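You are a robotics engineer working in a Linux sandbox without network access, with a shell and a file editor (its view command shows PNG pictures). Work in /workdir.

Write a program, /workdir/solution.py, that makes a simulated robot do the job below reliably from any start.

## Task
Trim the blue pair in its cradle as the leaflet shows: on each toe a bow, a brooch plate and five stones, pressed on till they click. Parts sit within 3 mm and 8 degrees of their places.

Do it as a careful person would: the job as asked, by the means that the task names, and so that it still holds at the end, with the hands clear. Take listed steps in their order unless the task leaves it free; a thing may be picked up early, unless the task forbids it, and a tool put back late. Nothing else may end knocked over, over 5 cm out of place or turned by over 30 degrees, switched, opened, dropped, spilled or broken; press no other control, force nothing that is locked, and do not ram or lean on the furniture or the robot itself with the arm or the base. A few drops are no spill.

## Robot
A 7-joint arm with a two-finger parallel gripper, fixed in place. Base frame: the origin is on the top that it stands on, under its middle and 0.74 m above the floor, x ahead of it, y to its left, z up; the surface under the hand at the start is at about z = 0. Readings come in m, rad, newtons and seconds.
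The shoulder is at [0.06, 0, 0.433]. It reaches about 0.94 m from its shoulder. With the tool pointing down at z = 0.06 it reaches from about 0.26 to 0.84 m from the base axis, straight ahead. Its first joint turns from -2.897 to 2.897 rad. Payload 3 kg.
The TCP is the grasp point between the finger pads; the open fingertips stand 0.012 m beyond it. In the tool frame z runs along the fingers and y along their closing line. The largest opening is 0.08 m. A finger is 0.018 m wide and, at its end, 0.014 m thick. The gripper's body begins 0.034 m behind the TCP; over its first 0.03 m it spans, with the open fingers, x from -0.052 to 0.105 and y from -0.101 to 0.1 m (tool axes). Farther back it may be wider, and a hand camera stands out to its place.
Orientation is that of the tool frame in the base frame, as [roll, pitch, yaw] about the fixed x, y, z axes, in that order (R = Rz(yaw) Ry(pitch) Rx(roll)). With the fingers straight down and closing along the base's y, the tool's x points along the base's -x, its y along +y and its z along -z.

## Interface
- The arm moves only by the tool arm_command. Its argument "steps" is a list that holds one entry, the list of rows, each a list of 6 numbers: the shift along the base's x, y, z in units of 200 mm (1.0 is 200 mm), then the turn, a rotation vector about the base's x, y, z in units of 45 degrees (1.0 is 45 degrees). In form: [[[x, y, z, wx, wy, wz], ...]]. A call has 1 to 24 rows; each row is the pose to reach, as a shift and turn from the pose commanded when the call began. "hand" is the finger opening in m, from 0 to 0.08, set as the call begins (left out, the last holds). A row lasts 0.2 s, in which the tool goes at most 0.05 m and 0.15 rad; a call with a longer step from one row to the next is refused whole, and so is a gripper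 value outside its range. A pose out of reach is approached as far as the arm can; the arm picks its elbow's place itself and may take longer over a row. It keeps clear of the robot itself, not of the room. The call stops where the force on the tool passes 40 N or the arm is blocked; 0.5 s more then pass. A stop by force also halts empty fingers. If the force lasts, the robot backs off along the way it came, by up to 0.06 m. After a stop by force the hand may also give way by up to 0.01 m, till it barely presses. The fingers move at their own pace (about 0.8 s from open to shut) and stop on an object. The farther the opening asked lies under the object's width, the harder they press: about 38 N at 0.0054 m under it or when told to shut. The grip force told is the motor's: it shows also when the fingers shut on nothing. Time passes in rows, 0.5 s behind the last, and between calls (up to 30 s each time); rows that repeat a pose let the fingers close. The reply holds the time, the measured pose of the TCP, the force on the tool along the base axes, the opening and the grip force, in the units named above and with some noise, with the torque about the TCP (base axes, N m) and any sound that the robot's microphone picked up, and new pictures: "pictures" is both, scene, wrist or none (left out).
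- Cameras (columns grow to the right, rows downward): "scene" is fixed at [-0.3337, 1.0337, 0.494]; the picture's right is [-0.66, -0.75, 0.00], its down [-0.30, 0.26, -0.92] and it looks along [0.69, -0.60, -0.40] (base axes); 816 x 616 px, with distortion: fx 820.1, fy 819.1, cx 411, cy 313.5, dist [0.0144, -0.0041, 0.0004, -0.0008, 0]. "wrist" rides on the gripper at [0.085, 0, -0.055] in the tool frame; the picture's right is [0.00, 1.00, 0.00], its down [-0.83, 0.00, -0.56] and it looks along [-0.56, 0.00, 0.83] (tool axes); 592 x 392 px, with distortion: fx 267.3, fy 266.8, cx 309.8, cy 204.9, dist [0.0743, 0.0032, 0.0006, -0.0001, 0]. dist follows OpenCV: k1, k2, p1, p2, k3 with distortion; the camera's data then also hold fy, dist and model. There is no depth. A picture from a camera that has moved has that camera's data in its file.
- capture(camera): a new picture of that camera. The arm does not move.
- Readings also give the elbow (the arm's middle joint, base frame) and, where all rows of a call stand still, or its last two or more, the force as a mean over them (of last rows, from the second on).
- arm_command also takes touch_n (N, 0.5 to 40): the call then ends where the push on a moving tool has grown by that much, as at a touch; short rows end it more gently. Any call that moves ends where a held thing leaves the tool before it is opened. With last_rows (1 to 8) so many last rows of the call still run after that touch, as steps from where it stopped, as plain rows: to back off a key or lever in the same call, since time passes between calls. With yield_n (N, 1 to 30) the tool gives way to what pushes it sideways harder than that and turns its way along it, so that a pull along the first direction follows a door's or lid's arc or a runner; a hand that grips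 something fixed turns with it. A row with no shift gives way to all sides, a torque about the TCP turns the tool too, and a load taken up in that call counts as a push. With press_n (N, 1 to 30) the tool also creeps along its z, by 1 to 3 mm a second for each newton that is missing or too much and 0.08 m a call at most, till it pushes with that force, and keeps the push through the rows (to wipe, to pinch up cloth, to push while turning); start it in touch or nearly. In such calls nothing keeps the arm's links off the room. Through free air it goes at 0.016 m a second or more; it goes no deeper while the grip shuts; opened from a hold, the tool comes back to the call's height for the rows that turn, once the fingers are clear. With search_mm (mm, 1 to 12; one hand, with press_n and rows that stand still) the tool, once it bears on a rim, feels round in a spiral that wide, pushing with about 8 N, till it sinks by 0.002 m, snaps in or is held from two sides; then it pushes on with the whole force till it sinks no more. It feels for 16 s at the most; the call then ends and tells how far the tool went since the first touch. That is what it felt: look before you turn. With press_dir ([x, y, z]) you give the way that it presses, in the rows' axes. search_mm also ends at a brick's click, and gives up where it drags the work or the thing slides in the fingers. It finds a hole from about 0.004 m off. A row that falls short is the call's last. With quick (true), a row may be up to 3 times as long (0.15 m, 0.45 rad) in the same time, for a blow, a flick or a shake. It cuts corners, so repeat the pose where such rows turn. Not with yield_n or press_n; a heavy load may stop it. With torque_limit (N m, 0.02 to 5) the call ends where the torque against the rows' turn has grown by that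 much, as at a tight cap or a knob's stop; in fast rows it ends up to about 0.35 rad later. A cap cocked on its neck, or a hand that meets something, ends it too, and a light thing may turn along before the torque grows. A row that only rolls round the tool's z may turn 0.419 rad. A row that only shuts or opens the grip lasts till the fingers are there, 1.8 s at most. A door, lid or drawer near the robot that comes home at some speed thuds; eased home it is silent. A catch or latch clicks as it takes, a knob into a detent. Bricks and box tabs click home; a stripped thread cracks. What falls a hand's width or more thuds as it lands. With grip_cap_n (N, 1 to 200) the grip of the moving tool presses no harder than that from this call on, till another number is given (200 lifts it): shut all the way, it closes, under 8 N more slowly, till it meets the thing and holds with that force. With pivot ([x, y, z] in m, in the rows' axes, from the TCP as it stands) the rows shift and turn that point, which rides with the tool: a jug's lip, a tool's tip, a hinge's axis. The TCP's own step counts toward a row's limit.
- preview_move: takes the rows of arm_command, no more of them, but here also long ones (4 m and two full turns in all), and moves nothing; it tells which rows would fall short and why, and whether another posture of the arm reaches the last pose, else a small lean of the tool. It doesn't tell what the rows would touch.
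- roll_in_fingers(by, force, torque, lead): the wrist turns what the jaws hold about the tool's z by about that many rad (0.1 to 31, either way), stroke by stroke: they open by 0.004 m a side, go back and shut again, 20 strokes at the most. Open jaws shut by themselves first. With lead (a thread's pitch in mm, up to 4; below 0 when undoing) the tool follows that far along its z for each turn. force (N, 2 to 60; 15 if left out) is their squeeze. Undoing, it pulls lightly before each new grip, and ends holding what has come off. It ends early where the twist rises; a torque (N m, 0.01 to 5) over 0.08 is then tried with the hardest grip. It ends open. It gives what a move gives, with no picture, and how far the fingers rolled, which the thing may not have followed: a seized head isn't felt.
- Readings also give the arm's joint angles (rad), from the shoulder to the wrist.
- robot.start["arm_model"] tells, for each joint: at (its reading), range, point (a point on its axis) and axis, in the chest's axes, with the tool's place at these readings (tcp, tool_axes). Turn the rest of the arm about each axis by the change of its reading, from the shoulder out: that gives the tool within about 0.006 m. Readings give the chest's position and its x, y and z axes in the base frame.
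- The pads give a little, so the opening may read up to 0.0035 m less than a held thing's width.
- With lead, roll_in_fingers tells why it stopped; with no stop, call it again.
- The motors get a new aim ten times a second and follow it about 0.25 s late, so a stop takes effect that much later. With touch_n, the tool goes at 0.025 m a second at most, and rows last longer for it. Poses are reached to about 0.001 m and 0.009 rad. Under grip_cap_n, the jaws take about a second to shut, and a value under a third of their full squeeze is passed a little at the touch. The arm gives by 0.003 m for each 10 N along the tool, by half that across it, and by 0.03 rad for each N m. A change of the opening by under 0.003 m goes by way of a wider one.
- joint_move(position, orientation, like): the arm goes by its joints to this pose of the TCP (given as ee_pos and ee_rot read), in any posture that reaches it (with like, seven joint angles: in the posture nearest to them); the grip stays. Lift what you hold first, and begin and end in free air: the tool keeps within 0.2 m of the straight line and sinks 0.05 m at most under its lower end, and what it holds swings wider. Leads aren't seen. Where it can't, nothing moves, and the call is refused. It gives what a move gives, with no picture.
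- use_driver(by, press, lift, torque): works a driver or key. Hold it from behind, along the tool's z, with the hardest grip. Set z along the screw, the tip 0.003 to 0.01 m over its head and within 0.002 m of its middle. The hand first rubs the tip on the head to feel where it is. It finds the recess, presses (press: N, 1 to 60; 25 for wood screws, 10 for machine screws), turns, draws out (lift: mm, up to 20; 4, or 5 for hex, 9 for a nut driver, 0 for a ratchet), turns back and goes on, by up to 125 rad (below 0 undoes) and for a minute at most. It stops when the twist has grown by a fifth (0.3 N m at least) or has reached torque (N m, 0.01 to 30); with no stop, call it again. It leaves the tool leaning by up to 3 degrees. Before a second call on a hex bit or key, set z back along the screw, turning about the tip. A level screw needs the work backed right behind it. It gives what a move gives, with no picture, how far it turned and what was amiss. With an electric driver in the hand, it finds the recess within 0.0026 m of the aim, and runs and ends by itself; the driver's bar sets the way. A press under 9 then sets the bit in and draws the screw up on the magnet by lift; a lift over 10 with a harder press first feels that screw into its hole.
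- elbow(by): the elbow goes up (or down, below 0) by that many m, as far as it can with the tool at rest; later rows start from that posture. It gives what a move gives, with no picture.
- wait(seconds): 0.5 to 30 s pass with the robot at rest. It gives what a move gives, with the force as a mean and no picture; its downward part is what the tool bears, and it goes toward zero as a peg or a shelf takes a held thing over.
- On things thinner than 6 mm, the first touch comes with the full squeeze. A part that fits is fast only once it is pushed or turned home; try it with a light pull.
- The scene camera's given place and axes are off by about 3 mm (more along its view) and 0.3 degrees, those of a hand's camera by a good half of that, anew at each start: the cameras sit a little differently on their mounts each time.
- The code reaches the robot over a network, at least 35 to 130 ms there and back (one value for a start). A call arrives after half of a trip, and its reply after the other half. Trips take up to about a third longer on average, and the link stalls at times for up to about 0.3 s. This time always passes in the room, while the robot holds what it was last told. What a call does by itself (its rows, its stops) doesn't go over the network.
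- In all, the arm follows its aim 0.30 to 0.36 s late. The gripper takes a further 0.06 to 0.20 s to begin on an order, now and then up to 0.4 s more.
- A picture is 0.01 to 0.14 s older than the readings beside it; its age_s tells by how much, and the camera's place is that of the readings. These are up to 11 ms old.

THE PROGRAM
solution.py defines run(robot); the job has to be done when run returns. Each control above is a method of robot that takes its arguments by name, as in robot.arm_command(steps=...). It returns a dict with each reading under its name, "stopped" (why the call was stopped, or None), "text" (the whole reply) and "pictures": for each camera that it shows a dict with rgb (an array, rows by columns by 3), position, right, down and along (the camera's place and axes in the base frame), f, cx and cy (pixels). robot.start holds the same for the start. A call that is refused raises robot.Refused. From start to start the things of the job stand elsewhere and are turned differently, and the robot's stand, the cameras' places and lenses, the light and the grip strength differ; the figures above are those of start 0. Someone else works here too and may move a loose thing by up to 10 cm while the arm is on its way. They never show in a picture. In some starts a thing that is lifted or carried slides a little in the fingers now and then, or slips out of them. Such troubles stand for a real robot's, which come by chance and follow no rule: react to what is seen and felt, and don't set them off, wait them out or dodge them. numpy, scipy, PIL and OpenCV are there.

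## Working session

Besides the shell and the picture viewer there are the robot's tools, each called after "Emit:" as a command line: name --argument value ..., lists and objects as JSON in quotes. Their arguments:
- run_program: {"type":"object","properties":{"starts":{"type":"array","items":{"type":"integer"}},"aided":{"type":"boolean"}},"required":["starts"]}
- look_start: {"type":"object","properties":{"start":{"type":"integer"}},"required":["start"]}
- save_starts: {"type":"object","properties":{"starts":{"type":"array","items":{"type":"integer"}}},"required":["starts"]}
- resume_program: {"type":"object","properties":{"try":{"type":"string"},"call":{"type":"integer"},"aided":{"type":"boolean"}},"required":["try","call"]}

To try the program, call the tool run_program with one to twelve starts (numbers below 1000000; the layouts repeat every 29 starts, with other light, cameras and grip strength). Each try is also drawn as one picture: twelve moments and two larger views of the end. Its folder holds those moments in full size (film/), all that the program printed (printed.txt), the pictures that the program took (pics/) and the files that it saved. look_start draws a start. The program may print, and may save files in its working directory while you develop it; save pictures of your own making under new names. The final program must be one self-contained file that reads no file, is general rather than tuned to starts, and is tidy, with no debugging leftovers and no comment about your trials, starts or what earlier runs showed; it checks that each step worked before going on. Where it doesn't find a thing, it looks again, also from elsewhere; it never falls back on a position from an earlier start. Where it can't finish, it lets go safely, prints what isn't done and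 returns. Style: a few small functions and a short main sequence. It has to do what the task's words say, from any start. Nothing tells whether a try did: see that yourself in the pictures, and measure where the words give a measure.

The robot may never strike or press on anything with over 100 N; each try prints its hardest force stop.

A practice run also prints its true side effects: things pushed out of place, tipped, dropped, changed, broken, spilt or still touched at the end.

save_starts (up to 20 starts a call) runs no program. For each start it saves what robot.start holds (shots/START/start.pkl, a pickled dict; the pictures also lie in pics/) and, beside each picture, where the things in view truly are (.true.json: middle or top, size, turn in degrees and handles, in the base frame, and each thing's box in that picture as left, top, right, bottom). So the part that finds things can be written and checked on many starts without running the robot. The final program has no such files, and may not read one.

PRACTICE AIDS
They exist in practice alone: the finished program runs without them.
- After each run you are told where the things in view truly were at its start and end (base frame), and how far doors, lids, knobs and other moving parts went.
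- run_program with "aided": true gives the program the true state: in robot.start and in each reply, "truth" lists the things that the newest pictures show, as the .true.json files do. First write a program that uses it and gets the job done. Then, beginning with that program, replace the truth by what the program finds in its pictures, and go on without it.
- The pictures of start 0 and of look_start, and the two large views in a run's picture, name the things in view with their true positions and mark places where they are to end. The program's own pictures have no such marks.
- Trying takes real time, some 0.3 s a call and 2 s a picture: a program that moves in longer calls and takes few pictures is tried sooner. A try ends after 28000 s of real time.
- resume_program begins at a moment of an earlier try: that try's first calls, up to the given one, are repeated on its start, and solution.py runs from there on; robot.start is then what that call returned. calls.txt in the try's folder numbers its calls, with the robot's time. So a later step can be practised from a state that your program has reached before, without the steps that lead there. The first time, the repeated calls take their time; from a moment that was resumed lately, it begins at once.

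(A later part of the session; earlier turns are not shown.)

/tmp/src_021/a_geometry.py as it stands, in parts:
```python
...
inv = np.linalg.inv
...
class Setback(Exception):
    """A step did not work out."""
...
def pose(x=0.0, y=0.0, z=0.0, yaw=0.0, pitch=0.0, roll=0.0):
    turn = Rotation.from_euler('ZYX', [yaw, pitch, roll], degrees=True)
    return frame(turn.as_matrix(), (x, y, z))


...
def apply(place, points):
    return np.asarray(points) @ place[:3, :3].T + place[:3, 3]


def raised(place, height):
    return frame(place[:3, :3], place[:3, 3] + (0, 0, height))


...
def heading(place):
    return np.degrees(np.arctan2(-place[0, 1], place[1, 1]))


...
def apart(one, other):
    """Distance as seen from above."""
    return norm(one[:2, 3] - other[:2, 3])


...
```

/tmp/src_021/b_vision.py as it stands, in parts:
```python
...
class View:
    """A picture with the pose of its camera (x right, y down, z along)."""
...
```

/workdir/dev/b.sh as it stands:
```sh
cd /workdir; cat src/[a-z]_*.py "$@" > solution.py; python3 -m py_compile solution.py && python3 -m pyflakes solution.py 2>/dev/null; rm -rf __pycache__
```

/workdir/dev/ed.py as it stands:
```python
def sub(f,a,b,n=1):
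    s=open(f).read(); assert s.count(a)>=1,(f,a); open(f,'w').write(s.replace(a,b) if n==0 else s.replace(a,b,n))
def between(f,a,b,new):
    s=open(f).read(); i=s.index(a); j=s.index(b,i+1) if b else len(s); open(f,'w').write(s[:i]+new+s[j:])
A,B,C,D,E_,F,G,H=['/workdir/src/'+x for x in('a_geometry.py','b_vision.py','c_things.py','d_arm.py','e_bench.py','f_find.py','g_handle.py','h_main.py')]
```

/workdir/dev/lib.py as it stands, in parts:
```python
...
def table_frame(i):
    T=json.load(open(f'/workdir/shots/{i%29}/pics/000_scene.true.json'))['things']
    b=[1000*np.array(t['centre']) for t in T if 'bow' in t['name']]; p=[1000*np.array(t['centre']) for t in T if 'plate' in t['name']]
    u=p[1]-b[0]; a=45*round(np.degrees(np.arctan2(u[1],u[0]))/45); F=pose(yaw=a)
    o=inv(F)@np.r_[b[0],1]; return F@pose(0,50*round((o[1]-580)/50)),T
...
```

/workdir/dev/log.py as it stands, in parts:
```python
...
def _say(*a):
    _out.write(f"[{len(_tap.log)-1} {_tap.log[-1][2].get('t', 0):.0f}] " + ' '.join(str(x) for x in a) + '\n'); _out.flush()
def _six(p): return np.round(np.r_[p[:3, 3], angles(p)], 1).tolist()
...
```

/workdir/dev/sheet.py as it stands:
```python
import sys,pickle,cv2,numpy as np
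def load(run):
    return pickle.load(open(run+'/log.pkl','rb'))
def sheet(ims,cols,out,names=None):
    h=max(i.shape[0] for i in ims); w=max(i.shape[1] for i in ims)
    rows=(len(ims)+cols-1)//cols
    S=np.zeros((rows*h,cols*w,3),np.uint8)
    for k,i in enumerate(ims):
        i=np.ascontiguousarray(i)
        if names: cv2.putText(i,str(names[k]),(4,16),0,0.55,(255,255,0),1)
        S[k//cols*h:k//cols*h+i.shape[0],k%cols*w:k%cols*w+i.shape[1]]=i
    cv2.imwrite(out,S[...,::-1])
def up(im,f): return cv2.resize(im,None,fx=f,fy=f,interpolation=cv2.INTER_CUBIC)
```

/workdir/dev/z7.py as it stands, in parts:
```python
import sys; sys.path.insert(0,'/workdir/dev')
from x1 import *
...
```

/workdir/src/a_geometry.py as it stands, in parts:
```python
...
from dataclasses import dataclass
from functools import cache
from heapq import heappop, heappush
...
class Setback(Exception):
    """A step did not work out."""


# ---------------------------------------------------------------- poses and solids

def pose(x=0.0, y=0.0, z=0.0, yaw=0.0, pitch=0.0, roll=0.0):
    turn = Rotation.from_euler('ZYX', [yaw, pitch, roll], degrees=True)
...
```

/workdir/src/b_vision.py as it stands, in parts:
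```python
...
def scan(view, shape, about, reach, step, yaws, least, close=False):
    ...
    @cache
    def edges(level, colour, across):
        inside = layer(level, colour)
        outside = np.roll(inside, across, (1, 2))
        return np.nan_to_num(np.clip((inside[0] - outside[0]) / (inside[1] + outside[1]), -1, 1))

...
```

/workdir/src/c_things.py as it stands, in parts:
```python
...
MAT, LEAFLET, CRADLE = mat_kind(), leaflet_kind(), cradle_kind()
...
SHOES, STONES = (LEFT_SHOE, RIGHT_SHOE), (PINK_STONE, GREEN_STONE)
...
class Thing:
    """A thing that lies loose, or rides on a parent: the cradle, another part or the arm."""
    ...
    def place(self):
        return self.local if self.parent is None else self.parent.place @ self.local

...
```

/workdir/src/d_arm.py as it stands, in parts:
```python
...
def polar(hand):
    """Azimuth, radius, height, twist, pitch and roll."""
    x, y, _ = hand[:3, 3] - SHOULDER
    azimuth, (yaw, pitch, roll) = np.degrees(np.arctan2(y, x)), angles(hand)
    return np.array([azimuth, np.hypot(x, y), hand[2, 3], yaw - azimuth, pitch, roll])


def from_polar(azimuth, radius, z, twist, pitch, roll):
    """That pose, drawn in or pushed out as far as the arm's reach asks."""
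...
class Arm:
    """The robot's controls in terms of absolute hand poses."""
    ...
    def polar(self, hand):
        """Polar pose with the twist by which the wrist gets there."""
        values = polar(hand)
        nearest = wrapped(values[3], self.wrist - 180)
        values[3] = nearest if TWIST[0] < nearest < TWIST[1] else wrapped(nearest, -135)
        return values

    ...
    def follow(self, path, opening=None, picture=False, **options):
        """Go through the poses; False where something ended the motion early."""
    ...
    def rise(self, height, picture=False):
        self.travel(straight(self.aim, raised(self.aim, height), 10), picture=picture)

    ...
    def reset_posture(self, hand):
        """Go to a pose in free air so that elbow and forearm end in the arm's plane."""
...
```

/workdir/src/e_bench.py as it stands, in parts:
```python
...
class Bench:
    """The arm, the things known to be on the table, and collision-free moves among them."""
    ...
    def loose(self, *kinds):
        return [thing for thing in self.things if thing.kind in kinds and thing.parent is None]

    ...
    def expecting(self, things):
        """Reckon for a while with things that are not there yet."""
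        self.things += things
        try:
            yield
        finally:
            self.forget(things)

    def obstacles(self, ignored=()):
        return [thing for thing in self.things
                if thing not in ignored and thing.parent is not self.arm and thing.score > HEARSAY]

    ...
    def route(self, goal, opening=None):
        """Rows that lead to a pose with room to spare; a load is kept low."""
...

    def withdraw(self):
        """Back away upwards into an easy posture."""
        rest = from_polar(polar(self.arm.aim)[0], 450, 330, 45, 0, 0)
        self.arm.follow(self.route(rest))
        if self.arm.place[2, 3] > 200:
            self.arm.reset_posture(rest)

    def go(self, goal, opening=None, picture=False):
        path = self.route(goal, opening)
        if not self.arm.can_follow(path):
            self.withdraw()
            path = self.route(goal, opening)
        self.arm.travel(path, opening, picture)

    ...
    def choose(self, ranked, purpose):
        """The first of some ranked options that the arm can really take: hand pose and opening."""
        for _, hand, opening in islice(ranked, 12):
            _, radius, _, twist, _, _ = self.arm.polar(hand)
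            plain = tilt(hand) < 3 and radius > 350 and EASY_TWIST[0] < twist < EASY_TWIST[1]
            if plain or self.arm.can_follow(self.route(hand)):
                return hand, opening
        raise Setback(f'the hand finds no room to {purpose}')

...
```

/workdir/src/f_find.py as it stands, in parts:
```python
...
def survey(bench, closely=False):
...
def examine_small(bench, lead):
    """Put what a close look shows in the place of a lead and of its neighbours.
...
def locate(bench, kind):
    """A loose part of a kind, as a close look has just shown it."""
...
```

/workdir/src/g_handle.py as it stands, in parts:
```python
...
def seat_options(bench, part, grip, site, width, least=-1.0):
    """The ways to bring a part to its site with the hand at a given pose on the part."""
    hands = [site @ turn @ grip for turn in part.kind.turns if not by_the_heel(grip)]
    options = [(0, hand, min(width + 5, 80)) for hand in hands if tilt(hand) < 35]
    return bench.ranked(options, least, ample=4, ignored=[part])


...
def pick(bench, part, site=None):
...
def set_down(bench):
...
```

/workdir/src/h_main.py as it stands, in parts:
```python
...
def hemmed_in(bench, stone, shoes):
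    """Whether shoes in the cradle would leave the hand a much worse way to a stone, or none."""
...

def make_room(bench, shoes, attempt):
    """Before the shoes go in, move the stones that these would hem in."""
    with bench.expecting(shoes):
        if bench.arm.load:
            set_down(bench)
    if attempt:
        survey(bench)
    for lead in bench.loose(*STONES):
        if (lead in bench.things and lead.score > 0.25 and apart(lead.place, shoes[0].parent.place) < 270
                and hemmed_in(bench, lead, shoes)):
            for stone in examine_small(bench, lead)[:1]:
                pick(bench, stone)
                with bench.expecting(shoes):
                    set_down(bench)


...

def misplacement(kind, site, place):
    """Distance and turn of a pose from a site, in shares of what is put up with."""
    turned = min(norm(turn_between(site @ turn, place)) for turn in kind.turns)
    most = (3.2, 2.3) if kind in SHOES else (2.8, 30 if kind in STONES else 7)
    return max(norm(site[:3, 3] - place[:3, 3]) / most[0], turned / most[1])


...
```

```bash
cd /workdir; cat > dev/z11.py <<'EOF'
import pickle,glob,numpy as np
for f in sorted(glob.glob('/workdir/runs/02[2-6]_*/tap.pkl')):
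    L=pickle.load(open(f,'rb')); Q=[(k,l[2]['joint angles'],l[2]['ee_pos']) for k,l in enumerate(L) if 'joint angles' in l[2]]
    big=[(k,q[4],q[5],round(1000*np.hypot(p[0]-.06,p[1])),round(p[2]*1000)) for k,q,p in Q if abs(q[4])>1.2]
    if big: print(f[14:-8],len(big),'max',max(abs(b[1]) for b in big),[(k,round(a,1),round(b,1),r,z) for k,a,b,r,z in big[::1+len(big)//7]])
EOF
python3 dev/z11.py; python3 - <<'EOF'
import json,numpy as np
o=[]
for i in range(29):
    T=json.load(open(f'/workdir/shots/{i}/pics/000_scene.true.json'))['things']
    r=sorted((round(1000*np.hypot(t['centre'][0]-.06,t['centre'][1])),t['name'][:5]) for t in T); o.append((i,r[:2]))
print(o)
EOF
```

```text
022_start37 1 max 1.244 [(24, 1.2, 0.8, 415, 184)]
023_start34 9 max 1.81 [(28, 1.8, 0.3, 600, 38), (30, 1.8, 0.3, 605, 27), (32, 1.8, 0.3, 605, 25), (36, 1.6, 0.7, 532, 93), (38, 1.5, 0.7, 534, 118)]
023_start37 1 max 1.285 [(24, 1.3, 0.8, 415, 184)]
023_start38 14 max 1.478 [(110, -1.3, 0.2, 334, 106), (113, -1.4, 0.2, 336, 100), (116, -1.5, 0.1, 335, 86), (119, -1.5, 0.1, 335, 86), (156, -1.4, 0.1, 335, 88)]
023_start40 13 max 1.751 [(33, -1.2, 0.0, 338, 91), (35, -1.7, -0.1, 339, 40), (37, -1.8, -0.1, 338, 42), (126, -1.3, -0.1, 303, 101), (128, -1.3, -0.1, 304, 96), (130, -1.3, -0.2, 303, 88), (132, -1.3, -0.2, 303, 87)]
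023_start45 18 max 1.464 [(35, -1.3, -0.2, 342, 41), (83, -1.3, 0.1, 335, 106), (86, -1.5, 0.1, 335, 85), (89, -1.5, 0.1, 335, 85), (120, -1.4, 0.1, 335, 95), (123, -1.4, 0.1, 335, 87)]
023_start56 15 max 2.866 [(28, 1.4, 0.9, 328, 192), (237, -1.4, 0.7, 522, 23), (242, -1.6, 0.2, 289, 107), (245, -1.7, 0.3, 288, 95), (365, 2.0, -0.4, 270, 156)]
024_start37 1 max 1.251 [(24, 1.3, 0.8, 415, 184)]
024_start40 6 max 1.801 [(33, -1.2, 0.0, 338, 92), (34, -1.2, 0.0, 338, 92), (35, -1.8, -0.1, 340, 40), (36, -1.8, -0.1, 337, 42), (37, -1.8, -0.1, 337, 42), (38, -1.3, -0.1, 338, 66)]
025_start32 60 max 2.876 [(27, -1.6, 0.3, 226, 53), (43, -2.2, -0.3, 172, 110), (62, -2.7, -0.5, 171, 210), (112, -2.9, -0.6, 170, 228), (153, -2.8, -0.6, 169, 231), (180, -2.9, -0.6, 168, 233), (199, -2.9, -0.6, 168, 233)]
025_start34 8 max 1.508 [(120, 1.2, 0.1, 366, 89), (122, 1.5, 0.1, 368, 43), (124, 1.5, 0.1, 368, 42), (126, 1.5, 0.1, 366, 41)]
025_start37 8 max 2.3 [(24, 1.2, 0.8, 415, 183), (409, -2.3, 0.2, 265, 36), (411, -2.3, 0.2, 266, 22), (413, -2.3, 0.2, 265, 23)]
025_start40 6 max 1.868 [(63, 1.6, 0.2, 312, 90), (64, 1.6, 0.2, 313, 91), (65, 1.9, 0.3, 313, 42), (66, 1.9, 0.3, 313, 41), (67, 1.9, 0.3, 313, 41), (68, 1.8, 0.3, 314, 66)]
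025_start42 9 max 2.845 [(331, -2.2, -0.0, 324, 107), (333, -2.3, 0.0, 323, 96), (335, -2.3, 0.0, 323, 96), (338, -2.1, -0.5, 372, 118), (341, -2.8, -0.6, 394, 202)]
025_start46 10 max 1.367 [(362, -1.3, 0.3, 473, 108), (364, -1.4, 0.3, 474, 97), (366, -1.4, 0.3, 474, 97), (375, -1.3, 0.2, 372, 86), (377, -1.3, 0.2, 372, 87)]
025_start54 6 max 1.351 [(441, -1.3, 0.7, 436, 29), (442, -1.3, 0.7, 436, 16), (443, -1.3, 0.7, 437, 16), (444, -1.4, 0.7, 436, 17), (445, -1.4, 0.7, 436, 17), (446, -1.3, 0.7, 436, 42)]
026_start0 1 max 1.655 [(25, 1.7, 0.6, 350, 81)]
026_start12 4 max 1.428 [(159, -1.4, -0.2, 283, 104), (160, -1.4, -0.2, 282, 106), (161, -1.3, -0.2, 281, 101), (162, -1.3, -0.2, 282, 104)]
026_start18 5 max 1.775 [(68, 1.5, 0.2, 332, 92), (69, 1.5, 0.2, 333, 92), (70, 1.8, 0.3, 334, 41), (71, 1.8, 0.3, 334, 41), (72, 1.7, 0.2, 333, 66)]
026_start2 8 max 1.395 [(43, -1.3, 0.3, 399, 83), (45, -1.3, 0.3, 398, 83), (47, -1.4, 0.3, 397, 60), (73, -1.2, 0.4, 471, 59)]
026_start23 3 max 1.567 [(68, -1.4, 0.1, 342, 81), (69, -1.6, 0.1, 342, 58), (70, -1.6, 0.1, 342, 58)]
026_start32 45 max 2.843 [(27, -1.6, 0.3, 225, 53), (39, -2.5, -0.5, 478, 35), (56, -2.6, -0.6, 397, 181), (66, -2.2, -0.4, 391, 41), (75, -2.3, -0.5, 429, 53), (94, -2.6, -0.6, 430, 165), (125, -2.7, -0.6, 426, 199)]
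026_start34 11 max 1.688 [(29, 1.2, 0.7, 603, 23), (33, 1.5, 0.5, 432, 23), (35, 1.4, 0.5, 433, 63), (74, 1.3, 0.1, 345, 92), (76, 1.7, 0.0, 345, 42), (78, 1.4, 0.0, 345, 66)]
[(0, [(362, 'blue '), (426, 'blue ')]), (1, [(331, 'pink '), (348, 'blue ')]), (2, [(329, 'pink '), (331, 'blue ')]), (3, [(273, 'pink '), (335, 'shoe ')]), (4, [(231, 'pink '), (373, 'blue ')]), (5, [(312, 'blue '), (315, 'blue ')]), (6, [(290, 'pink '), (329, 'blue ')]), (7, [(298, 'pink '), (308, 'blue ')]), (8, [(267, 'pink '), (307, 'blue ')]), (9, [(275, 'blue '), (312, 'blue ')]), (10, [(308, 'blue '), (384, 'shoe ')]), (11, [(308, 'blue '), (327, 'green')]), (12, [(332, 'blue '), (361, 'shoe ')]), (13, [(244, 'pink '), (308, 'blue ')]), (14, [(326, 'blue '), (393, 'pink ')]), (15, [(325, 'green'), (329, 'blue ')]), (16, [(290, 'pink '), (312, 'blue ')]), (17, [(280, 'pink '), (324, 'blue ')]), (18, [(304, 'blue '), (315, 'blue ')]), (19, [(315, 'blue '), (351, 'blue ')]), (20, [(331, 'blue '), (345, 'pink ')]), (21, [(308, 'blue '), (324, 'blue ')]), (22, [(233, 'green'), (308, 'blue ')]), (23, [(331, 'blue '), (335, 'blue ')]), (24, [(259, 'pink '), (321, 'pink ')]), (25, [(253, 'green'), (307, 'blue ')]), (26, [(316, 'pink '), (360, 'green')]), (27, [(326, 'blue '), (338, 'green')]), (28, [(341, 'blue '), (375, 'pink ')])]
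```

```bash
cd /workdir; cat > dev/e28.py <<'EOF'
import sys; sys.path.insert(0,'/workdir/dev')
from ed import *
between(E_,'    def withdraw(self):','    def go(','''    def withdraw(self):
        """Back away upwards into an easy posture. A wrist that has turned over must lean to rise."""
        arm = self.arm
        rest = from_polar(polar(arm.aim)[0], 450, 330, 45, 0, 0)
        arm.follow(self.route(rest))
        if arm.contorted and arm.place[2, 3] < 240:
            outward = pose(*arm.aim[:3, 3], polar(arm.aim)[0])
            arm.follow([raised(outward @ pose(pitch=-30) @ inv(outward) @ arm.aim, 120)])
        if arm.place[2, 3] > 200:
            arm.reset_posture(rest)

''')
sub(A,'''    """A step did not work out."""
''','''    """A step did not work out."""


class NoRoom(Setback):
    """The hand has no free way to do something."""
''')
sub(E_,"raise Setback(f'the hand finds no room to {purpose}')","raise NoRoom(f'the hand finds no room to {purpose}')")
between(H,'def make_room(','def misplacement(','''def move_aside(bench, lead, expected):
    """Put a stone where it is in the way of nothing, nor of some things that are expected."""
    for stone in examine_small(bench, lead)[:1]:
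        pick(bench, stone)
        with bench.expecting(expected):
            set_down(bench)


def make_room(bench, shoes, attempt):
    """Before the shoes go in, move the stones that these would hem in."""
    with bench.expecting(shoes):
        if bench.arm.load:
            set_down(bench)
    if attempt:
        survey(bench)
    for lead in bench.loose(*STONES):
        near = lead in bench.things and apart(lead.place, shoes[0].parent.place) < 270
        if near and lead.score > 0.25 and hemmed_in(bench, lead, shoes):
            move_aside(bench, lead, shoes)


def pick_out(bench, part, site):
    """Pick a part, or else move the nearest of the stones that crowd it."""
    try:
        pick(bench, part, site)
    except NoRoom:
        crowd = [stone for stone in bench.obstacles([part]) if stone in bench.loose(*STONES)
                 and apart(stone.place, part.place) < 70]
        if not crowd:
            raise
        move_aside(bench, min(crowd, key=lambda stone: apart(stone.place, part.place)), [])


def fetch(bench, kind, site):
    """Take a part of a kind in a grip that can seat it."""
    arm = bench.arm
    for _ in range(4):
        if arm.load is None:
            part = locate(bench, kind)
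            bench.barren += [part.middle] * (kind in STONES)
            pick_out(bench, part, site)
        if arm.load:
            if any(seat_options(bench, arm.load, inv(arm.load.local), site, arm.width)):
                return arm.load
            set_down(bench)
    raise Setback(f'the {kind.name} could not be gripped so that it can be seated')


''')
EOF
python3 dev/e28.py
cat > dev/exp_flip.py <<'EOF'


def _run(robot):
    r = robot.capture(camera='wrist'); robot.start = dict(robot.start, pictures=r['pictures'])
    b = Bench(robot)
    b.things += [Thing(MAT, pose(346, 24)), Thing(LEAFLET, pose(549, 214)), Thing(CRADLE, pose(395, 0, 9, -81))]
    _say('start', _six(b.arm.place), b.arm.reply['joint angles'])
    b.withdraw()
    for l in _tap.log[2:]: _say(l[0], l[2].get('ee_pos'), l[2].get('ee_rot'), l[2].get('joint angles'), l[2]['text'][:0])
EOF
sh dev/b.sh dev/log.py dev/exp_flip.py; sed -n 38,46p runs/026_start32/calls.txt | cut -c1-150; python3 dev/z7.py | tail -5
```

```text
38 122.0 s arm_command
39 124.7 s arm_command
40 126.5 s arm_command
41 128.7 s arm_command
42 134.5 s arm_command
43 135.0 s preview_move
44 135.3 s preview_move
45 135.6 s preview_move
46 135.9 s preview_move
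{'position': [0.4991301120524655, 0.09830943336622947, 0.33], 'orientation': [-3.141592653589793, 0.0, -2.135952875899836], 'like': [np.float64(0.2202416142925086), 0, 0, 2.5, 0, 0.6, np.float64(-0.7853981633974488)]}
[664.7 325.3  58.   75.    0.    0. ]
the centre stone did not go home
[ 484.4  194.5    9.  -165.     0.     0. ]
[400. 200.  60.  -0.   0.   0.]
```

Emit:
resume_program --try "026_start32" --call 41 --aided true

```text
start 32: the program ran to its end; ended at 138 s after 5 calls; force stops 0; side effects: none; picture: runs/027_start32/film.png
truly, at the start (base frame, m): shoe cradle middle [0.395, -0.001, 0.027], turned -171.0 degrees; blue left shoe middle [0.424, -0.347, 0.063], turned -79.0 degrees; blue right shoe middle [0.368, -0.2, 0.063], turned 90.0 degrees; white bow middle [0.23, 0.38, 0.024], turned -90.0 degrees; gold brooch plate middle [0.373, 0.38, 0.025], turned -90.0 degrees; white bow middle [0.298, 0.38, 0.024], turned -90.0 degrees; gold brooch plate middle [0.447, 0.38, 0.025], turned -90.0 degrees; pink stone middle [0.318, 0.477, 0.015], turned 79.0 degrees; pink stone middle [0.311, 0.25, 0.015], turned -147.0 degrees; pink stone middle [0.407, 0.246, 0.015], turned -77.0 degrees; pink stone middle [0.405, 0.197, 0.015], turned 73.0 degrees; green centre stone middle [0.173, 0.322, 0.018], turned 80.0 degrees; pink stone middle [0.518, 0.291, 0.015], turned 48.0 degrees; pink stone middle [0.229, 0.323, 0.015], turned -17.0 degrees; pink stone middle [0.225, 0.217, 0.015], turned -16.0 degrees; pink stone middle [0.451, 0.445, 0.015], turned 162.0 degrees
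truly, at the end (base frame, m): shoe cradle middle [0.395, -0.001, 0.027], turned -171.0 degrees; blue left shoe middle [0.424, -0.347, 0.063], turned -79.0 degrees; blue right shoe middle [0.368, -0.2, 0.063], turned 90.0 degrees; white bow middle [0.23, 0.38, 0.024], turned -90.0 degrees; gold brooch plate middle [0.373, 0.38, 0.025], turned -90.0 degrees; white bow middle [0.298, 0.38, 0.024], turned -90.0 degrees; gold brooch plate middle [0.447, 0.38, 0.025], turned -90.0 degrees; pink stone middle [0.318, 0.477, 0.015], turned 79.0 degrees; pink stone middle [0.311, 0.25, 0.015], turned -147.0 degrees; pink stone middle [0.407, 0.246, 0.015], turned -77.0 degrees; pink stone middle [0.405, 0.197, 0.015], turned 73.0 degrees; green centre stone middle [0.173, 0.322, 0.018], turned 80.0 degrees; pink stone middle [0.518, 0.291, 0.015], turned 48.0 degrees; pink stone middle [0.229, 0.323, 0.015], turned -17.0 degrees; pink stone middle [0.225, 0.217, 0.015], turned -16.0 degrees; pink stone middle [0.451, 0.445, 0.015], turned 162.0 degrees
cpu 1 calls 6
```

```bash
cd /workdir; cut -c1-250 runs/027_start32/out.txt
```

```text
[1 0] start [428.9, 304.9, 75.1, 120.2, -15.1, 0.2] [0.569, 0.899, -0.098, 1.773, -2.487, -0.581, 0.979]
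[2 130]     .  ['out of reach, approached as far as the arm can: row 5 (row 5: joint 5, 6 at its end (1 is at the shoulder); sh'] z 165.9 F [-0.7, -0.3, 0.1] w 0.0258
[4 133]     elbow [-0.675, 0.298, 1.126, 2.407, -2.37, -0.12, 0.794] [-0.674, 0.297, 1.126, 2.407, -2.37, -0.12, 0.794]
[5 138]     joint_move [-0.674, 0.297, 1.126, 2.407, -2.37, -0.12, 0.794] [0.644, -0.143, 0.047, 2.52, 0.01, 0.763, -0.791]
[5 138] arm_command [0.421, 0.2991, 0.1659] [-3.131, 0.19, -1.225] [0.524, 0.635, 0.047, 1.902, -2.852, -0.572, 1.546] 
[5 138] arm_command [0.4204, 0.3007, 0.287] [-2.609, 0.337, -1.085] [-0.675, 0.298, 1.126, 2.407, -2.37, -0.12, 0.794] 
[5 138] elbow [0.4204, 0.3007, 0.287] [-2.609, 0.335, -1.086] [-0.674, 0.297, 1.126, 2.407, -2.37, -0.12, 0.794] 
[5 138] joint_move [0.4068, 0.2869, 0.3302] [3.141, 0.002, -1.668] [0.644, -0.143, 0.047, 2.52, 0.01, 0.763, -0.791] 
```

```bash
cd /workdir; sh dev/b.sh dev/log.py; tail -3 solution.py | cut -c1-100; grep -c DROP solution.py; df -h /workdir | tail -1
```

```text
    try: _run(_tap)
    finally:
        _pk.dump(_tap.log, open('tap.pkl', 'wb')); print('cpu', round(_time.process_time()), 'calls'
0
/dev/vda        252G  5.5G   76G   7% /
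```

Emit:
run_program --starts '[58,60,62,64,68,70,72,76,77,78,82,84]' --aided true

```text
start 58: the simulator could not run this start; take another

start 60: the simulator could not run this start; take another

start 62: the simulator could not run this start; take another

start 64: the simulator could not run this start; take another

start 68: the simulator could not run this start; take another

start 70: the simulator could not run this start; take another

start 72: the program ran to its end; ended at 980 s after 326 calls; force stops 0; side effects: none; picture: runs/028_start72/film.png
truly, at the start (base frame, m): shoe cradle middle [0.456, -0.074, 0.027], turned -135.0 degrees; blue left shoe middle [0.279, -0.398, 0.063], turned -124.0 degrees; blue right shoe middle [0.296, -0.225, 0.063], turned 45.0 degrees; white bow middle [0.608, 0.283, 0.024], turned -135.0 degrees; gold brooch plate middle [0.709, 0.182, 0.025], turned -135.0 degrees; white bow middle [0.656, 0.235, 0.024], turned -135.0 degrees; gold brooch plate middle [0.762, 0.129, 0.025], turned -135.0 degrees; pink stone middle [0.483, 0.251, 0.015], turned 62.0 degrees; pink stone middle [0.75, 0.063, 0.015], turned 9.0 degrees; pink stone middle [0.748, 0.27, 0.015], turned 62.0 degrees; pink stone middle [0.7, -0.024, 0.015], turned 114.0 degrees; green centre stone middle [0.56, 0.144, 0.018], turned 46.0 degrees; pink stone middle [0.45, 0.213, 0.015], turned -111.0 degrees; pink stone middle [0.5, 0.208, 0.015], turned -173.0 degrees; pink stone middle [0.407, 0.184, 0.015], turned 139.0 degrees; pink stone middle [0.624, 0.137, 0.015], turned -15.0 degrees
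truly, at the end (base frame, m): shoe cradle middle [0.456, -0.074, 0.027], turned -135.0 degrees; blue left shoe middle [0.417, -0.112, 0.081], turned 45.0 degrees; blue right shoe middle [0.496, -0.033, 0.081], turned 45.0 degrees; white bow middle [0.377, -0.072, 0.075], turned -135.0 degrees; gold brooch plate middle [0.377, -0.072, 0.082], turned -45.0 degrees; white bow middle [0.456, 0.008, 0.075], turned -135.0 degrees; gold brooch plate middle [0.456, 0.008, 0.082], turned -47.0 degrees; pink stone middle [0.473, 0.007, 0.087], turned 68.0 degrees; pink stone middle [0.457, 0.025, 0.087], turned -29.0 degrees; pink stone middle [0.456, -0.009, 0.087], turned -128.0 degrees; green centre stone middle [0.377, -0.072, 0.09], turned 16.0 degrees; pink stone middle [0.394, -0.072, 0.087], turned -111.0 degrees; pink stone middle [0.36, -0.072, 0.087], turned 143.0 degrees; pink stone middle [0.377, -0.055, 0.087], turned 34.0 degrees; pink stone middle [0.439, 0.008, 0.087], turned 1.0 degrees; green centre stone middle [0.456, 0.007, 0.09], turned 135.0 degrees
Both shoes are trimmed.
cpu 257 calls 327

start 76: the simulator could not run this start; take another

start 77: the simulator could not run this start; take another

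start 78: the simulator could not run this start; take another

start 82: the simulator could not run this start; take another

start 84: the simulator could not run this start; take another
```

```bash
cd /workdir; ls -la runs | tail -15; for d in runs/028_*; do echo $d; ls $d; tail -2 $d/out.txt | cut -c1-200; done; free -m; ps aux --sort=-%mem | head -5 | cut -c1-200
```

```text
drwxr-xr-x   4 agent agent 4096 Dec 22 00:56 026_start32
drwxr-xr-x   4 agent agent 4096 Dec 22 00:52 026_start34
drwxr-xr-x   4 agent agent 4096 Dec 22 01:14 027_start32
drwxr-xr-x   4 agent agent 4096 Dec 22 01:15 028_start58
drwxr-xr-x   4 agent agent 4096 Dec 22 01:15 028_start60
drwxr-xr-x   4 agent agent 4096 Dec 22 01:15 028_start62
drwxr-xr-x   4 agent agent 4096 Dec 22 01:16 028_start64
drwxr-xr-x   4 agent agent 4096 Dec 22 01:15 028_start68
drwxr-xr-x   4 agent agent 4096 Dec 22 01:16 028_start70
drwxr-xr-x   4 agent agent 4096 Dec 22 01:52 028_start72
drwxr-xr-x   4 agent agent 4096 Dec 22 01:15 028_start76
drwxr-xr-x   4 agent agent 4096 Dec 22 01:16 028_start77
drwxr-xr-x   4 agent agent 4096 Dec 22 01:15 028_start78
drwxr-xr-x   4 agent agent 4096 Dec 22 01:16 028_start82
drwxr-xr-x   4 agent agent 4096 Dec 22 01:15 028_start84
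runs/028_start58
out.txt
pics
printed.txt
solution.py
[9 14]    fit take_stock [0.2, 3.8, 0.0, -0.0, 0.0, 0.0] q0.81
[9 14]    fit find [1.7, -2.5, 0.0, -0.1, 0.0, 0.0] q0.86
runs/028_start60
out.txt
pics
printed.txt
solution.py
[9 11]    fit take_stock [0.2, -1.5, 0.0, 0.0, 0.0, 0.0] q0.80
[9 11]    fit find [1.8, 1.8, 0.0, -0.5, 0.0, 0.0] q0.90
runs/028_start62
out.txt
pics
printed.txt
solution.py
[9 12]    fit take_stock [-0.3, -2.7, 0.0, -0.1, 0.0, 0.0] q0.76
[9 12]    fit find [-0.3, 1.7, 0.0, 0.2, 0.0, 0.0] q0.95
runs/028_start64
out.txt
pics
printed.txt
solution.py
[9 11]    fit take_stock [0.1, 0.7, 0.0, 0.1, 0.0, 0.0] q0.76
[9 11]    fit find [1.6, 0.6, 0.0, 0.0, 0.0, 0.0] q0.96
runs/028_start68
out.txt
pics
printed.txt
solution.py
[9 15]    fit take_stock [-0.1, 0.3, 0.0, 0.1, 0.0, 0.0] q0.73
[9 15]    fit find [1.7, 0.2, 0.0, 0.0, 0.0, 0.0] q0.97
runs/028_start70
out.txt
pics
printed.txt
solution.py
[9 12]    fit take_stock [-0.0, 0.5, 0.0, -0.0, 0.0, 0.0] q0.78
[9 12]    fit find [0.2, 1.8, 0.0, 0.8, 0.0, 0.0] q0.97
runs/028_start72
calls.txt
film
film.png
out.txt
pics
printed.txt
solution.py
tap.pkl
[324 975] straighten [0.2, -0.0, 0.1, -1.6] (2s)
[326 980]     joint_move [-0.059, -0.141, 0.079, 2.52, 0.019, 0.764, -0.799] [-0.059, -0.141, 0.079, 2.52, 0.019, 0.764, -0.799]
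runs/028_start76
out.txt
pics
printed.txt
solution.py
[9 13]    fit take_stock [-0.1, -2.2, 0.0, -0.0, 0.0, 0.0] q0.79
[9 13]    fit find [1.6, 0.1, 0.0, -0.0, 0.0, 0.0] q0.98
runs/028_start77
out.txt
pics
printed.txt
solution.py
[9 13]    fit take_stock [0.5, -0.2, 0.0, 0.1, 0.0, 0.0] q0.76
[9 13]    fit find [-2.3, -1.7, 0.0, 1.2, 0.0, 0.0] q0.98
runs/028_start78
out.txt
pics
printed.txt
solution.py
[9 12]    fit take_stock [-0.0, -0.8, 0.0, -0.0, 0.0, 0.0] q0.93
[9 12]    fit find [0.3, 0.7, 0.0, 0.1, 0.0, 0.0] q0.94
runs/028_start82
out.txt
pics
printed.txt
solution.py
[31 55]    fit take_stock [-0.1, -3.1, 0.0, -0.0, 0.0, 0.0] q0.79
[31 55]    fit find [1.0, -1.1, 0.0, -0.0, 0.0, 0.0] q0.99
runs/028_start84
out.txt
pics
printed.txt
solution.py
[9 11]    fit take_stock [-0.2, -0.2, 0.0, -0.0, 0.0, 0.0] q0.79
[9 11]    fit find [1.5, -0.0, 0.0, -0.0, 0.0, 0.0] q0.96
               total        used        free      shared  buff/cache   available
Mem:            3987         354        3619          13         239        3632
Swap:              0           0           0
USER       PID %CPU %MEM    VSZ   RSS TTY      STAT START   TIME COMMAND
root         1  0.5  0.3  68684 14108 ?        S<Ll Dec21   3:35 /process_api --firecracker-init --addr 0.0.0.0:2024 --max-ws-buffer-size 32768 --block-local-connections --log-vsock-port 5002 --contro
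agent    22816  0.0  0.1   7112  4208 ?        R    01:53   0:00 ps aux --sort=-%mem
agent    22818  0.0  0.0   7696  3392 ?        S    01:53   0:00 cut -c1-200
```

```bash
cd /workdir; sed -i 's/V=V\[3:5\]/V=V[1:3]/' dev/z12.py; python3 dev/z12.py; cut -c1-150 runs/028_start82/out.txt;  ls -la --time-style=full-iso runs/028_start82/pics runs/028_start72/pics | head -40; nproc
```

```text
import 85
views 140 [3, 6, 9, 11, 13]
mat 164 0.3687849839999999
mat 164 1.1984125890000001
cradle 245 4.2781292529999995
left shoe 500 11.526443899
right shoe 503 18.682029163
rack 503 20.050581074
bow 503 20.779773413
brooch plate 503 21.237046852
all 503 42.293261324
[3 5] SETBACK in explore the mat is not in view
[3 5] PRINT Setback: the mat is not in view
[7 13]     joint_move [1.433, -0.154, 0.239, 2.527, 0.054, 0.766, -0.829] [1.56, -0.143, 0.108, 2.52, 0.024, 0.764, -0.808]
[7 13] recover  
[8 0]     preview would fall short: row 9, 10, 11, 12, 13 (row 9: the arm would meet the robot's body; short by 0.023 
[9 0]     preview would fall short: row 9, 10, 11, 12, 13 (row 9: the arm would meet the robot's body; short by 0.034 
[10 0]     preview would fall short: row 10, 11, 12, 13 (row 10: the arm would meet the robot's body; short by 0.034 m 
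[13 19] SETBACK in explore the mat is not in view
[13 19] PRINT Setback: the mat is not in view
[16 26]     .  ["out of reach, approached as far as the arm can: row 8 (row 8: the arm would meet the robot's body; short by 0."] z 363.8 F [-0.3, -0.
[17 27]     elbow [0.899, 1.487, 1.894, 2.325, -1.278, 1.796, 0.168] [0.901, 1.487, 1.894, 2.323, -1.276, 1.796, 0.168]
[17 27] recover  
[18 28]     .  ["out of reach, approached as far as the arm can: row 1 (row 1: the arm would meet the robot's body; short by 0."] z 363.7 F [0.4, 0.3,
[19 30]     elbow [0.901, 1.487, 1.894, 2.323, -1.276, 1.796, 0.168] [0.901, 1.487, 1.894, 2.323, -1.276, 1.796, 0.168]
[22 36]    fit find [0.8, -4.8, 0.0, -0.4, 0.0, 0.0] q0.85
[24 42]     elbow [-0.576, 1.415, 1.798, 2.398, -1.299, 1.607, 0.082] [-1.388, 0.192, 2.36, 2.513, -0.19, 0.775, -0.644]
[25 47]     joint_move [-1.388, 0.192, 2.36, 2.513, -0.19, 0.775, -0.644] [0.969, -0.141, 0.007, 2.52, 0.002, 0.761, -0.785]
[31 55]    fit find [-4.9, -0.7, 0.0, 0.2, 0.0, 0.0] q0.75
[31 55]    fit centre_mat [-0.0, -0.0, 0.0, -0.0, 0.0, 0.0] q0.74
[31 55]    fit find [3.9, 1.1, 0.0, 0.0, 0.0, 0.0] q0.72
[31 55]    fit find [0.9, -1.1, 0.0, -0.0, 0.0, 0.0] q0.99
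[31 55]    fit take_stock [-0.0, -0.0, 0.0, -0.0, 0.0, 0.0] q0.74
[31 55]    fit take_stock [-0.1, -3.1, 0.0, -0.0, 0.0, 0.0] q0.79
[31 55]    fit find [1.0, -1.1, 0.0, -0.0, 0.0, 0.0] q0.99
runs/028_start72/pics:
total 27996
drwxr-xr-x 2 agent agent  12288 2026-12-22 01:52:00.181395974 +0000 .
drwxr-xr-x 4 agent agent   4096 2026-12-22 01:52:55.769397890 +0000 ..
-rw-r--r-- 1 agent agent    276 1970-01-01 00:00:00.000000000 +0000 000_scene.json
-rw-r--r-- 1 agent agent 659214 1970-01-01 00:00:00.000000000 +0000 000_scene.png
-rw-r--r-- 1 agent agent    271 1970-01-01 00:00:00.000000000 +0000 000_wrist.json
-rw-r--r-- 1 agent agent 280396 1970-01-01 00:00:00.000000000 +0000 000_wrist.png
-rw-r--r-- 1 agent agent    276 1970-01-01 00:00:00.000000000 +0000 003_wrist.json
-rw-r--r-- 1 agent agent 289481 1970-01-01 00:00:00.000000000 +0000 003_wrist.png
-rw-r--r-- 1 agent agent    278 1970-01-01 00:00:00.000000000 +0000 007_wrist.json
-rw-r--r-- 1 agent agent 268412 1970-01-01 00:00:00.000000000 +0000 007_wrist.png
-rw-r--r-- 1 agent agent    277 1970-01-01 00:00:00.000000000 +0000 010_wrist.json
-rw-r--r-- 1 agent agent 277567 1970-01-01 00:00:00.000000000 +0000 010_wrist.png
-rw-r--r-- 1 agent agent    278 1970-01-01 00:00:00.000000000 +0000 013_wrist.json
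-rw-r--r-- 1 agent agent 263308 1970-01-01 00:00:00.000000000 +0000 013_wrist.png
-rw-r--r-- 1 agent agent    277 1970-01-01 00:00:00.000000000 +0000 016_wrist.json
-rw-r--r-- 1 agent agent 275489 1970-01-01 00:00:00.000000000 +0000 016_wrist.png
-rw-r--r-- 1 agent agent    277 1970-01-01 00:00:00.000000000 +0000 019_wrist.json
-rw-r--r-- 1 agent agent 257587 1970-01-01 00:00:00.000000000 +0000 019_wrist.png
-rw-r--r-- 1 agent agent    278 1970-01-01 00:00:00.000000000 +0000 025_wrist.json
-rw-r--r-- 1 agent agent 267566 1970-01-01 00:00:00.000000000 +0000 025_wrist.png
-rw-r--r-- 1 agent agent    279 1970-01-01 00:00:00.000000000 +0000 029_wrist.json
-rw-r--r-- 1 agent agent 279940 1970-01-01 00:00:00.000000000 +0000 029_wrist.png
-rw-r--r-- 1 agent agent    275 1970-01-01 00:00:00.000000000 +0000 032_wrist.json
-rw-r--r-- 1 agent agent 270831 1970-01-01 00:00:00.000000000 +0000 032_wrist.png
-rw-r--r-- 1 agent agent    273 1970-01-01 00:00:00.000000000 +0000 036_wrist.json
-rw-r--r-- 1 agent agent 259535 1970-01-01 00:00:00.000000000 +0000 036_wrist.png
-rw-r--r-- 1 agent agent    278 1970-01-01 00:00:00.000000000 +0000 040_wrist.json
-rw-r--r-- 1 agent agent 256315 1970-01-01 00:00:00.000000000 +0000 040_wrist.png
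-rw-r--r-- 1 agent agent    275 1970-01-01 00:00:00.000000000 +0000 043_wrist.json
-rw-r--r-- 1 agent agent 257302 1970-01-01 00:00:00.000000000 +0000 043_wrist.png
-rw-r--r-- 1 agent agent    278 1970-01-01 00:00:00.000000000 +0000 047_wrist.json
-rw-r--r-- 1 agent agent 255999 1970-01-01 00:00:00.000000000 +0000 047_wrist.png
-rw-r--r-- 1 agent agent    277 1970-01-01 00:00:00.000000000 +0000 051_wrist.json
-rw-r--r-- 1 agent agent 255179 1970-01-01 00:00:00.000000000 +0000 051_wrist.png
-rw-r--r-- 1 agent agent    274 1970-01-01 00:00:00.000000000 +0000 058_wrist.json
-rw-r--r-- 1 agent agent 259870 1970-01-01 00:00:00.000000000 +0000 058_wrist.png
-rw-r--r-- 1 agent agent    277 1970-01-01 00:00:00.000000000 +0000 061_wrist.json
-rw-r--r-- 1 agent agent 263053 1970-01-01 00:00:00.000000000 +0000 061_wrist.png
2
```

```bash
cd /workdir; python3 - <<'EOF'
import sys; sys.path.insert(0,'/workdir/dev')
from ed import *
sub(A,'from functools import cache','from functools import cache, lru_cache')
sub(B,'''    @cache
    def edges(''','''    @lru_cache(100)
    def edges(''')
EOF
python3 dev/z12.py; ls runs/028_start82/pics; python3 - <<'EOF'
import sys,cv2,glob; sys.path.insert(0,'/workdir/dev')
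from sheet import sheet
fs=sorted(glob.glob('/workdir/runs/028_start82/pics/*wrist.png'))[:5]+['/workdir/runs/028_start82/pics/000_scene.png']
sheet([cv2.resize(cv2.imread(f)[...,::-1],(592,392)) for f in fs],3,'/workdir/v/a.png',[f[-13:] for f in fs])
EOF
```

```text
import 85
views 141 [3, 6, 9, 11, 13]
mat 164 0.30088978600000005
mat 164 0.9555034079999999
cradle 201 5.2805772200000005
left shoe 237 16.899954044999998
right shoe 237 27.019750437
rack 237 28.074499343
bow 237 28.587038181999997
brooch plate 237 28.949273871
all 237 56.865497829
000_scene.json
000_scene.png
000_wrist.json
000_wrist.png
003_wrist.json
003_wrist.png
015_wrist.json
015_wrist.png
028_wrist.json
028_wrist.png
037_wrist.json
037_wrist.png
041_wrist.json
041_wrist.png
```

View /workdir/v/a.png

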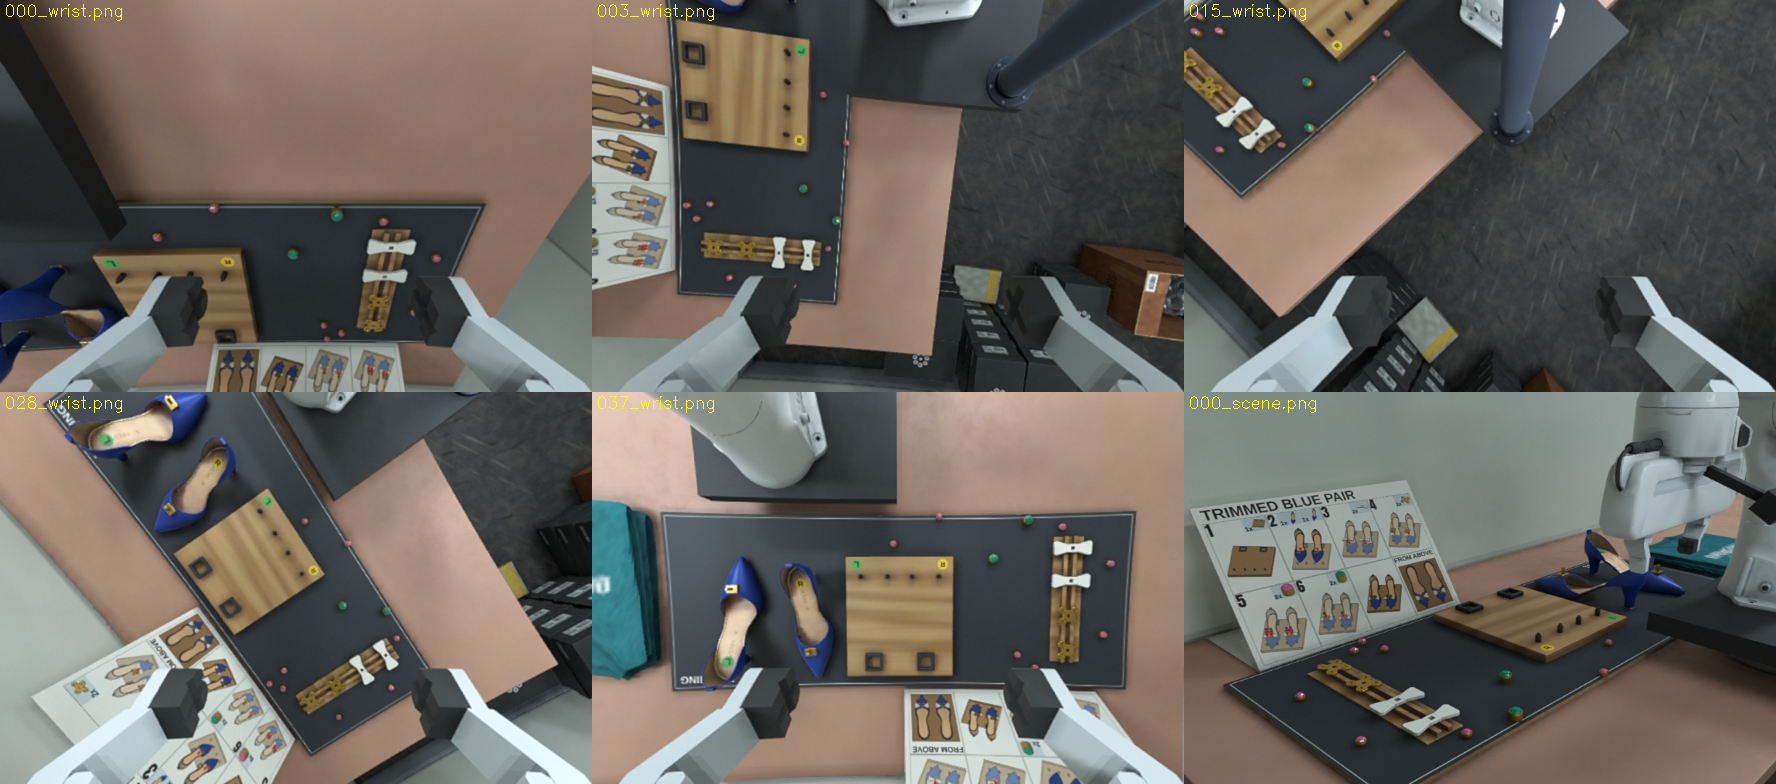

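```bash
cd /workdir; cat > dev/z13.py <<'EOF'
import sys; sys.path.insert(0,'/workdir/dev')
from x1 import *
for i in sorted(int(p.split('/')[-1]) for p in glob.glob('/workdir/shots/*')):
    st=pickle.load(open(f'/workdir/shots/{i}/start.pkl','rb'))
    class R: pass
    r=R(); r.start=st; a=Arm(r); F,T=table_frame(i); m=F@pose(345,224)
    v=View(st['pictures']['scene']); e=v.eye; hit=e[:3,3]-e[:3,2]*e[2,3]/e[2,2]
    print(i,'start az %.0f r %.0f'%tuple(polar(a.start)[:2]),'| mat az %.0f r %.0f yaw %.0f'%(*polar(m)[:2],heading(m)),'| scene aim in mat',apply(inv(m),hit)[:2].round(),'az %.0f'%polar(pose(*hit))[0],'| start in mat',apply(inv(m),a.start[:3,3])[:2].round())
EOF
python3 dev/z13.py
```

```text
0 start az 21 r 415 | mat az 49 r 432 yaw -0 | scene aim in mat [173. -35.] az 32 | start in mat [ 102. -175.]
1 start az 78 r 465 | mat az 38 r 362 yaw -0 | scene aim in mat [ 34. 106.] az 46 | start in mat [-188.  231.]
2 start az 42 r 514 | mat az -2 r 413 yaw -45 | scene aim in mat [ 423. -316.] az -48 | start in mat [-277.  232.]
3 start az 63 r 426 | mat az 5 r 286 yaw -0 | scene aim in mat [ 86. -66.] az -6 | start in mat [-90. 355.]
4 start az 5 r 447 | mat az -65 r 382 yaw -90 | scene aim in mat [ 87. -82.] az -79 | start in mat [-381.  282.]
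5 start az 12 r 461 | mat az 44 r 395 yaw -0 | scene aim in mat [ 318. -268.] az 1 | start in mat [ 166. -180.]
6 start az 56 r 367 | mat az -14 r 353 yaw -45 | scene aim in mat [ 134. -108.] az -35 | start in mat [-371.  179.]
7 start az 46 r 442 | mat az 38 r 362 yaw -0 | scene aim in mat [118.  19.] az 31 | start in mat [20. 96.]
8 start az 12 r 490 | mat az 38 r 362 yaw -0 | scene aim in mat [ 277. -293.] az -7 | start in mat [ 194. -122.]
9 start az 86 r 541 | mat az 44 r 395 yaw -0 | scene aim in mat [ -13. -124.] az 29 | start in mat [-250.  266.]
10 start az 96 r 506 | mat az 38 r 362 yaw -0 | scene aim in mat [ 339. -334.] az -10 | start in mat [-336.  279.]
11 start az 68 r 399 | mat az 38 r 362 yaw -0 | scene aim in mat [241. -90.] az 14 | start in mat [-136.  146.]
12 start az 35 r 510 | mat az 38 r 362 yaw -0 | scene aim in mat [ 339. -105.] az 11 | start in mat [131.  71.]
13 start az 32 r 508 | mat az 38 r 362 yaw -0 | scene aim in mat [148. -93.] az 17 | start in mat [147.  44.]
14 start az 44 r 486 | mat az -8 r 381 yaw -45 | scene aim in mat [ -38. -158.] az -29 | start in mat [-291.  255.]
15 start az -30 r 507 | mat az -14 r 353 yaw -45 | scene aim in mat [  86. -155.] az -41 | start in mat [187. -51.]
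16 start az 106 r 423 | mat az 44 r 395 yaw -0 | scene aim in mat [ 406. -260.] az 1 | start in mat [-404.  132.]
17 start az 45 r 446 | mat az 49 r 432 yaw -0 | scene aim in mat [ 295. -254.] az 7 | start in mat [28. -7.]
18 start az -1 r 425 | mat az -2 r 413 yaw -45 | scene aim in mat [ 280. -141.] az -31 | start in mat [ 3. 14.]
19 start az 21 r 456 | mat az 44 r 395 yaw -0 | scene aim in mat [ 174. -127.] az 18 | start in mat [ 141. -113.]
20 start az 46 r 442 | mat az -2 r 413 yaw -45 | scene aim in mat [ -36. -217.] az -31 | start in mat [-311.  160.]
21 start az 14 r 389 | mat az 49 r 432 yaw -0 | scene aim in mat [ 438. -240.] az 7 | start in mat [  93. -232.]
22 start az 20 r 407 | mat az 38 r 362 yaw -0 | scene aim in mat [ 234. -105.] az 13 | start in mat [ 98. -87.]
23 start az -13 r 363 | mat az -2 r 413 yaw -45 | scene aim in mat [ 345. -227.] az -40 | start in mat [  4. -87.]
24 start az 100 r 383 | mat az 38 r 362 yaw -0 | scene aim in mat [ 240. -210.] az 2 | start in mat [-351.  153.]
25 start az 63 r 416 | mat az 38 r 362 yaw -0 | scene aim in mat [47. 74.] az 42 | start in mat [-94. 145.]
26 start az 54 r 413 | mat az -2 r 413 yaw -45 | scene aim in mat [ 611. -358.] az -50 | start in mat [-368.  127.]
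27 start az -23 r 429 | mat az -8 r 381 yaw -45 | scene aim in mat [  53. -261.] az -50 | start in mat [ 95. -69.]
28 start az -36 r 435 | mat az 7 r 487 yaw -45 | scene aim in mat [ 242. -308.] az -37 | start in mat [ 127. -312.]
36 start az 23 r 429 | mat az 38 r 362 yaw -0 | scene aim in mat [234. -69.] az 17 | start in mat [109. -54.]
38 start az 81 r 450 | mat az 44 r 395 yaw -0 | scene aim in mat [-27. -92.] az 35 | start in mat [-212.  170.]
45 start az 66 r 391 | mat az 44 r 395 yaw -0 | scene aim in mat [ 35. -52.] az 35 | start in mat [-128.   84.]
57 start az 54 r 438 | mat az 7 r 487 yaw -45 | scene aim in mat [ 127. -141.] az -16 | start in mat [-369.   51.]
60 start az -5 r 425 | mat az -2 r 413 yaw -45 | scene aim in mat [166. -85.] az -22 | start in mat [23. -8.]
65 start az 32 r 508 | mat az 38 r 362 yaw -0 | scene aim in mat [146. -75.] az 19 | start in mat [147.  44.]
67 start az 101 r 550 | mat az 44 r 395 yaw -0 | scene aim in mat [  94. -227.] az 7 | start in mat [-393.  266.]
74 start az 50 r 395 | mat az 44 r 395 yaw -0 | scene aim in mat [ -53. -157.] az 27 | start in mat [-31.  28.]
75 start az 90 r 371 | mat az 49 r 432 yaw -0 | scene aim in mat [ 110. -427.] az -15 | start in mat [-284.   47.]
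76 start az 39 r 447 | mat az -2 r 413 yaw -45 | scene aim in mat [ 341. -184.] az -36 | start in mat [-255.  163.]
83 start az 51 r 445 | mat az 38 r 362 yaw -0 | scene aim in mat [ 323. -140.] az 8 | start in mat [ -6. 124.]
85 start az 57 r 514 | mat az -8 r 381 yaw -45 | scene aim in mat [ 365. -365.] az -56 | start in mat [-410.  271.]
86 start az -9 r 416 | mat az 7 r 487 yaw -45 | scene aim in mat [ 294. -191.] az -27 | start in mat [  33. -136.]
89 start az 53 r 459 | mat az -2 r 413 yaw -45 | scene aim in mat [ 211. -325.] az -50 | start in mat [-366.  173.]
94 start az 49 r 362 | mat az 38 r 362 yaw -0 | scene aim in mat [  56. -208.] az 3 | start in mat [-48.  49.]
96 start az 16 r 427 | mat az 44 r 395 yaw -0 | scene aim in mat [  -4. -250.] az 5 | start in mat [ 126. -160.]
103 start az 60 r 474 | mat az 44 r 395 yaw -0 | scene aim in mat [ 30. -15.] az 39 | start in mat [-49. 138.]
112 start az 36 r 510 | mat az 38 r 362 yaw -0 | scene aim in mat [222. -50.] az 19 | start in mat [129.  74.]
114 start az 14 r 428 | mat az -8 r 381 yaw -45 | scene aim in mat [  72. -107.] az -27 | start in mat [-79. 134.]
115 start az 61 r 435 | mat az 7 r 487 yaw -45 | scene aim in mat [ 192. -164.] az -21 | start in mat [-425.   35.]
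```

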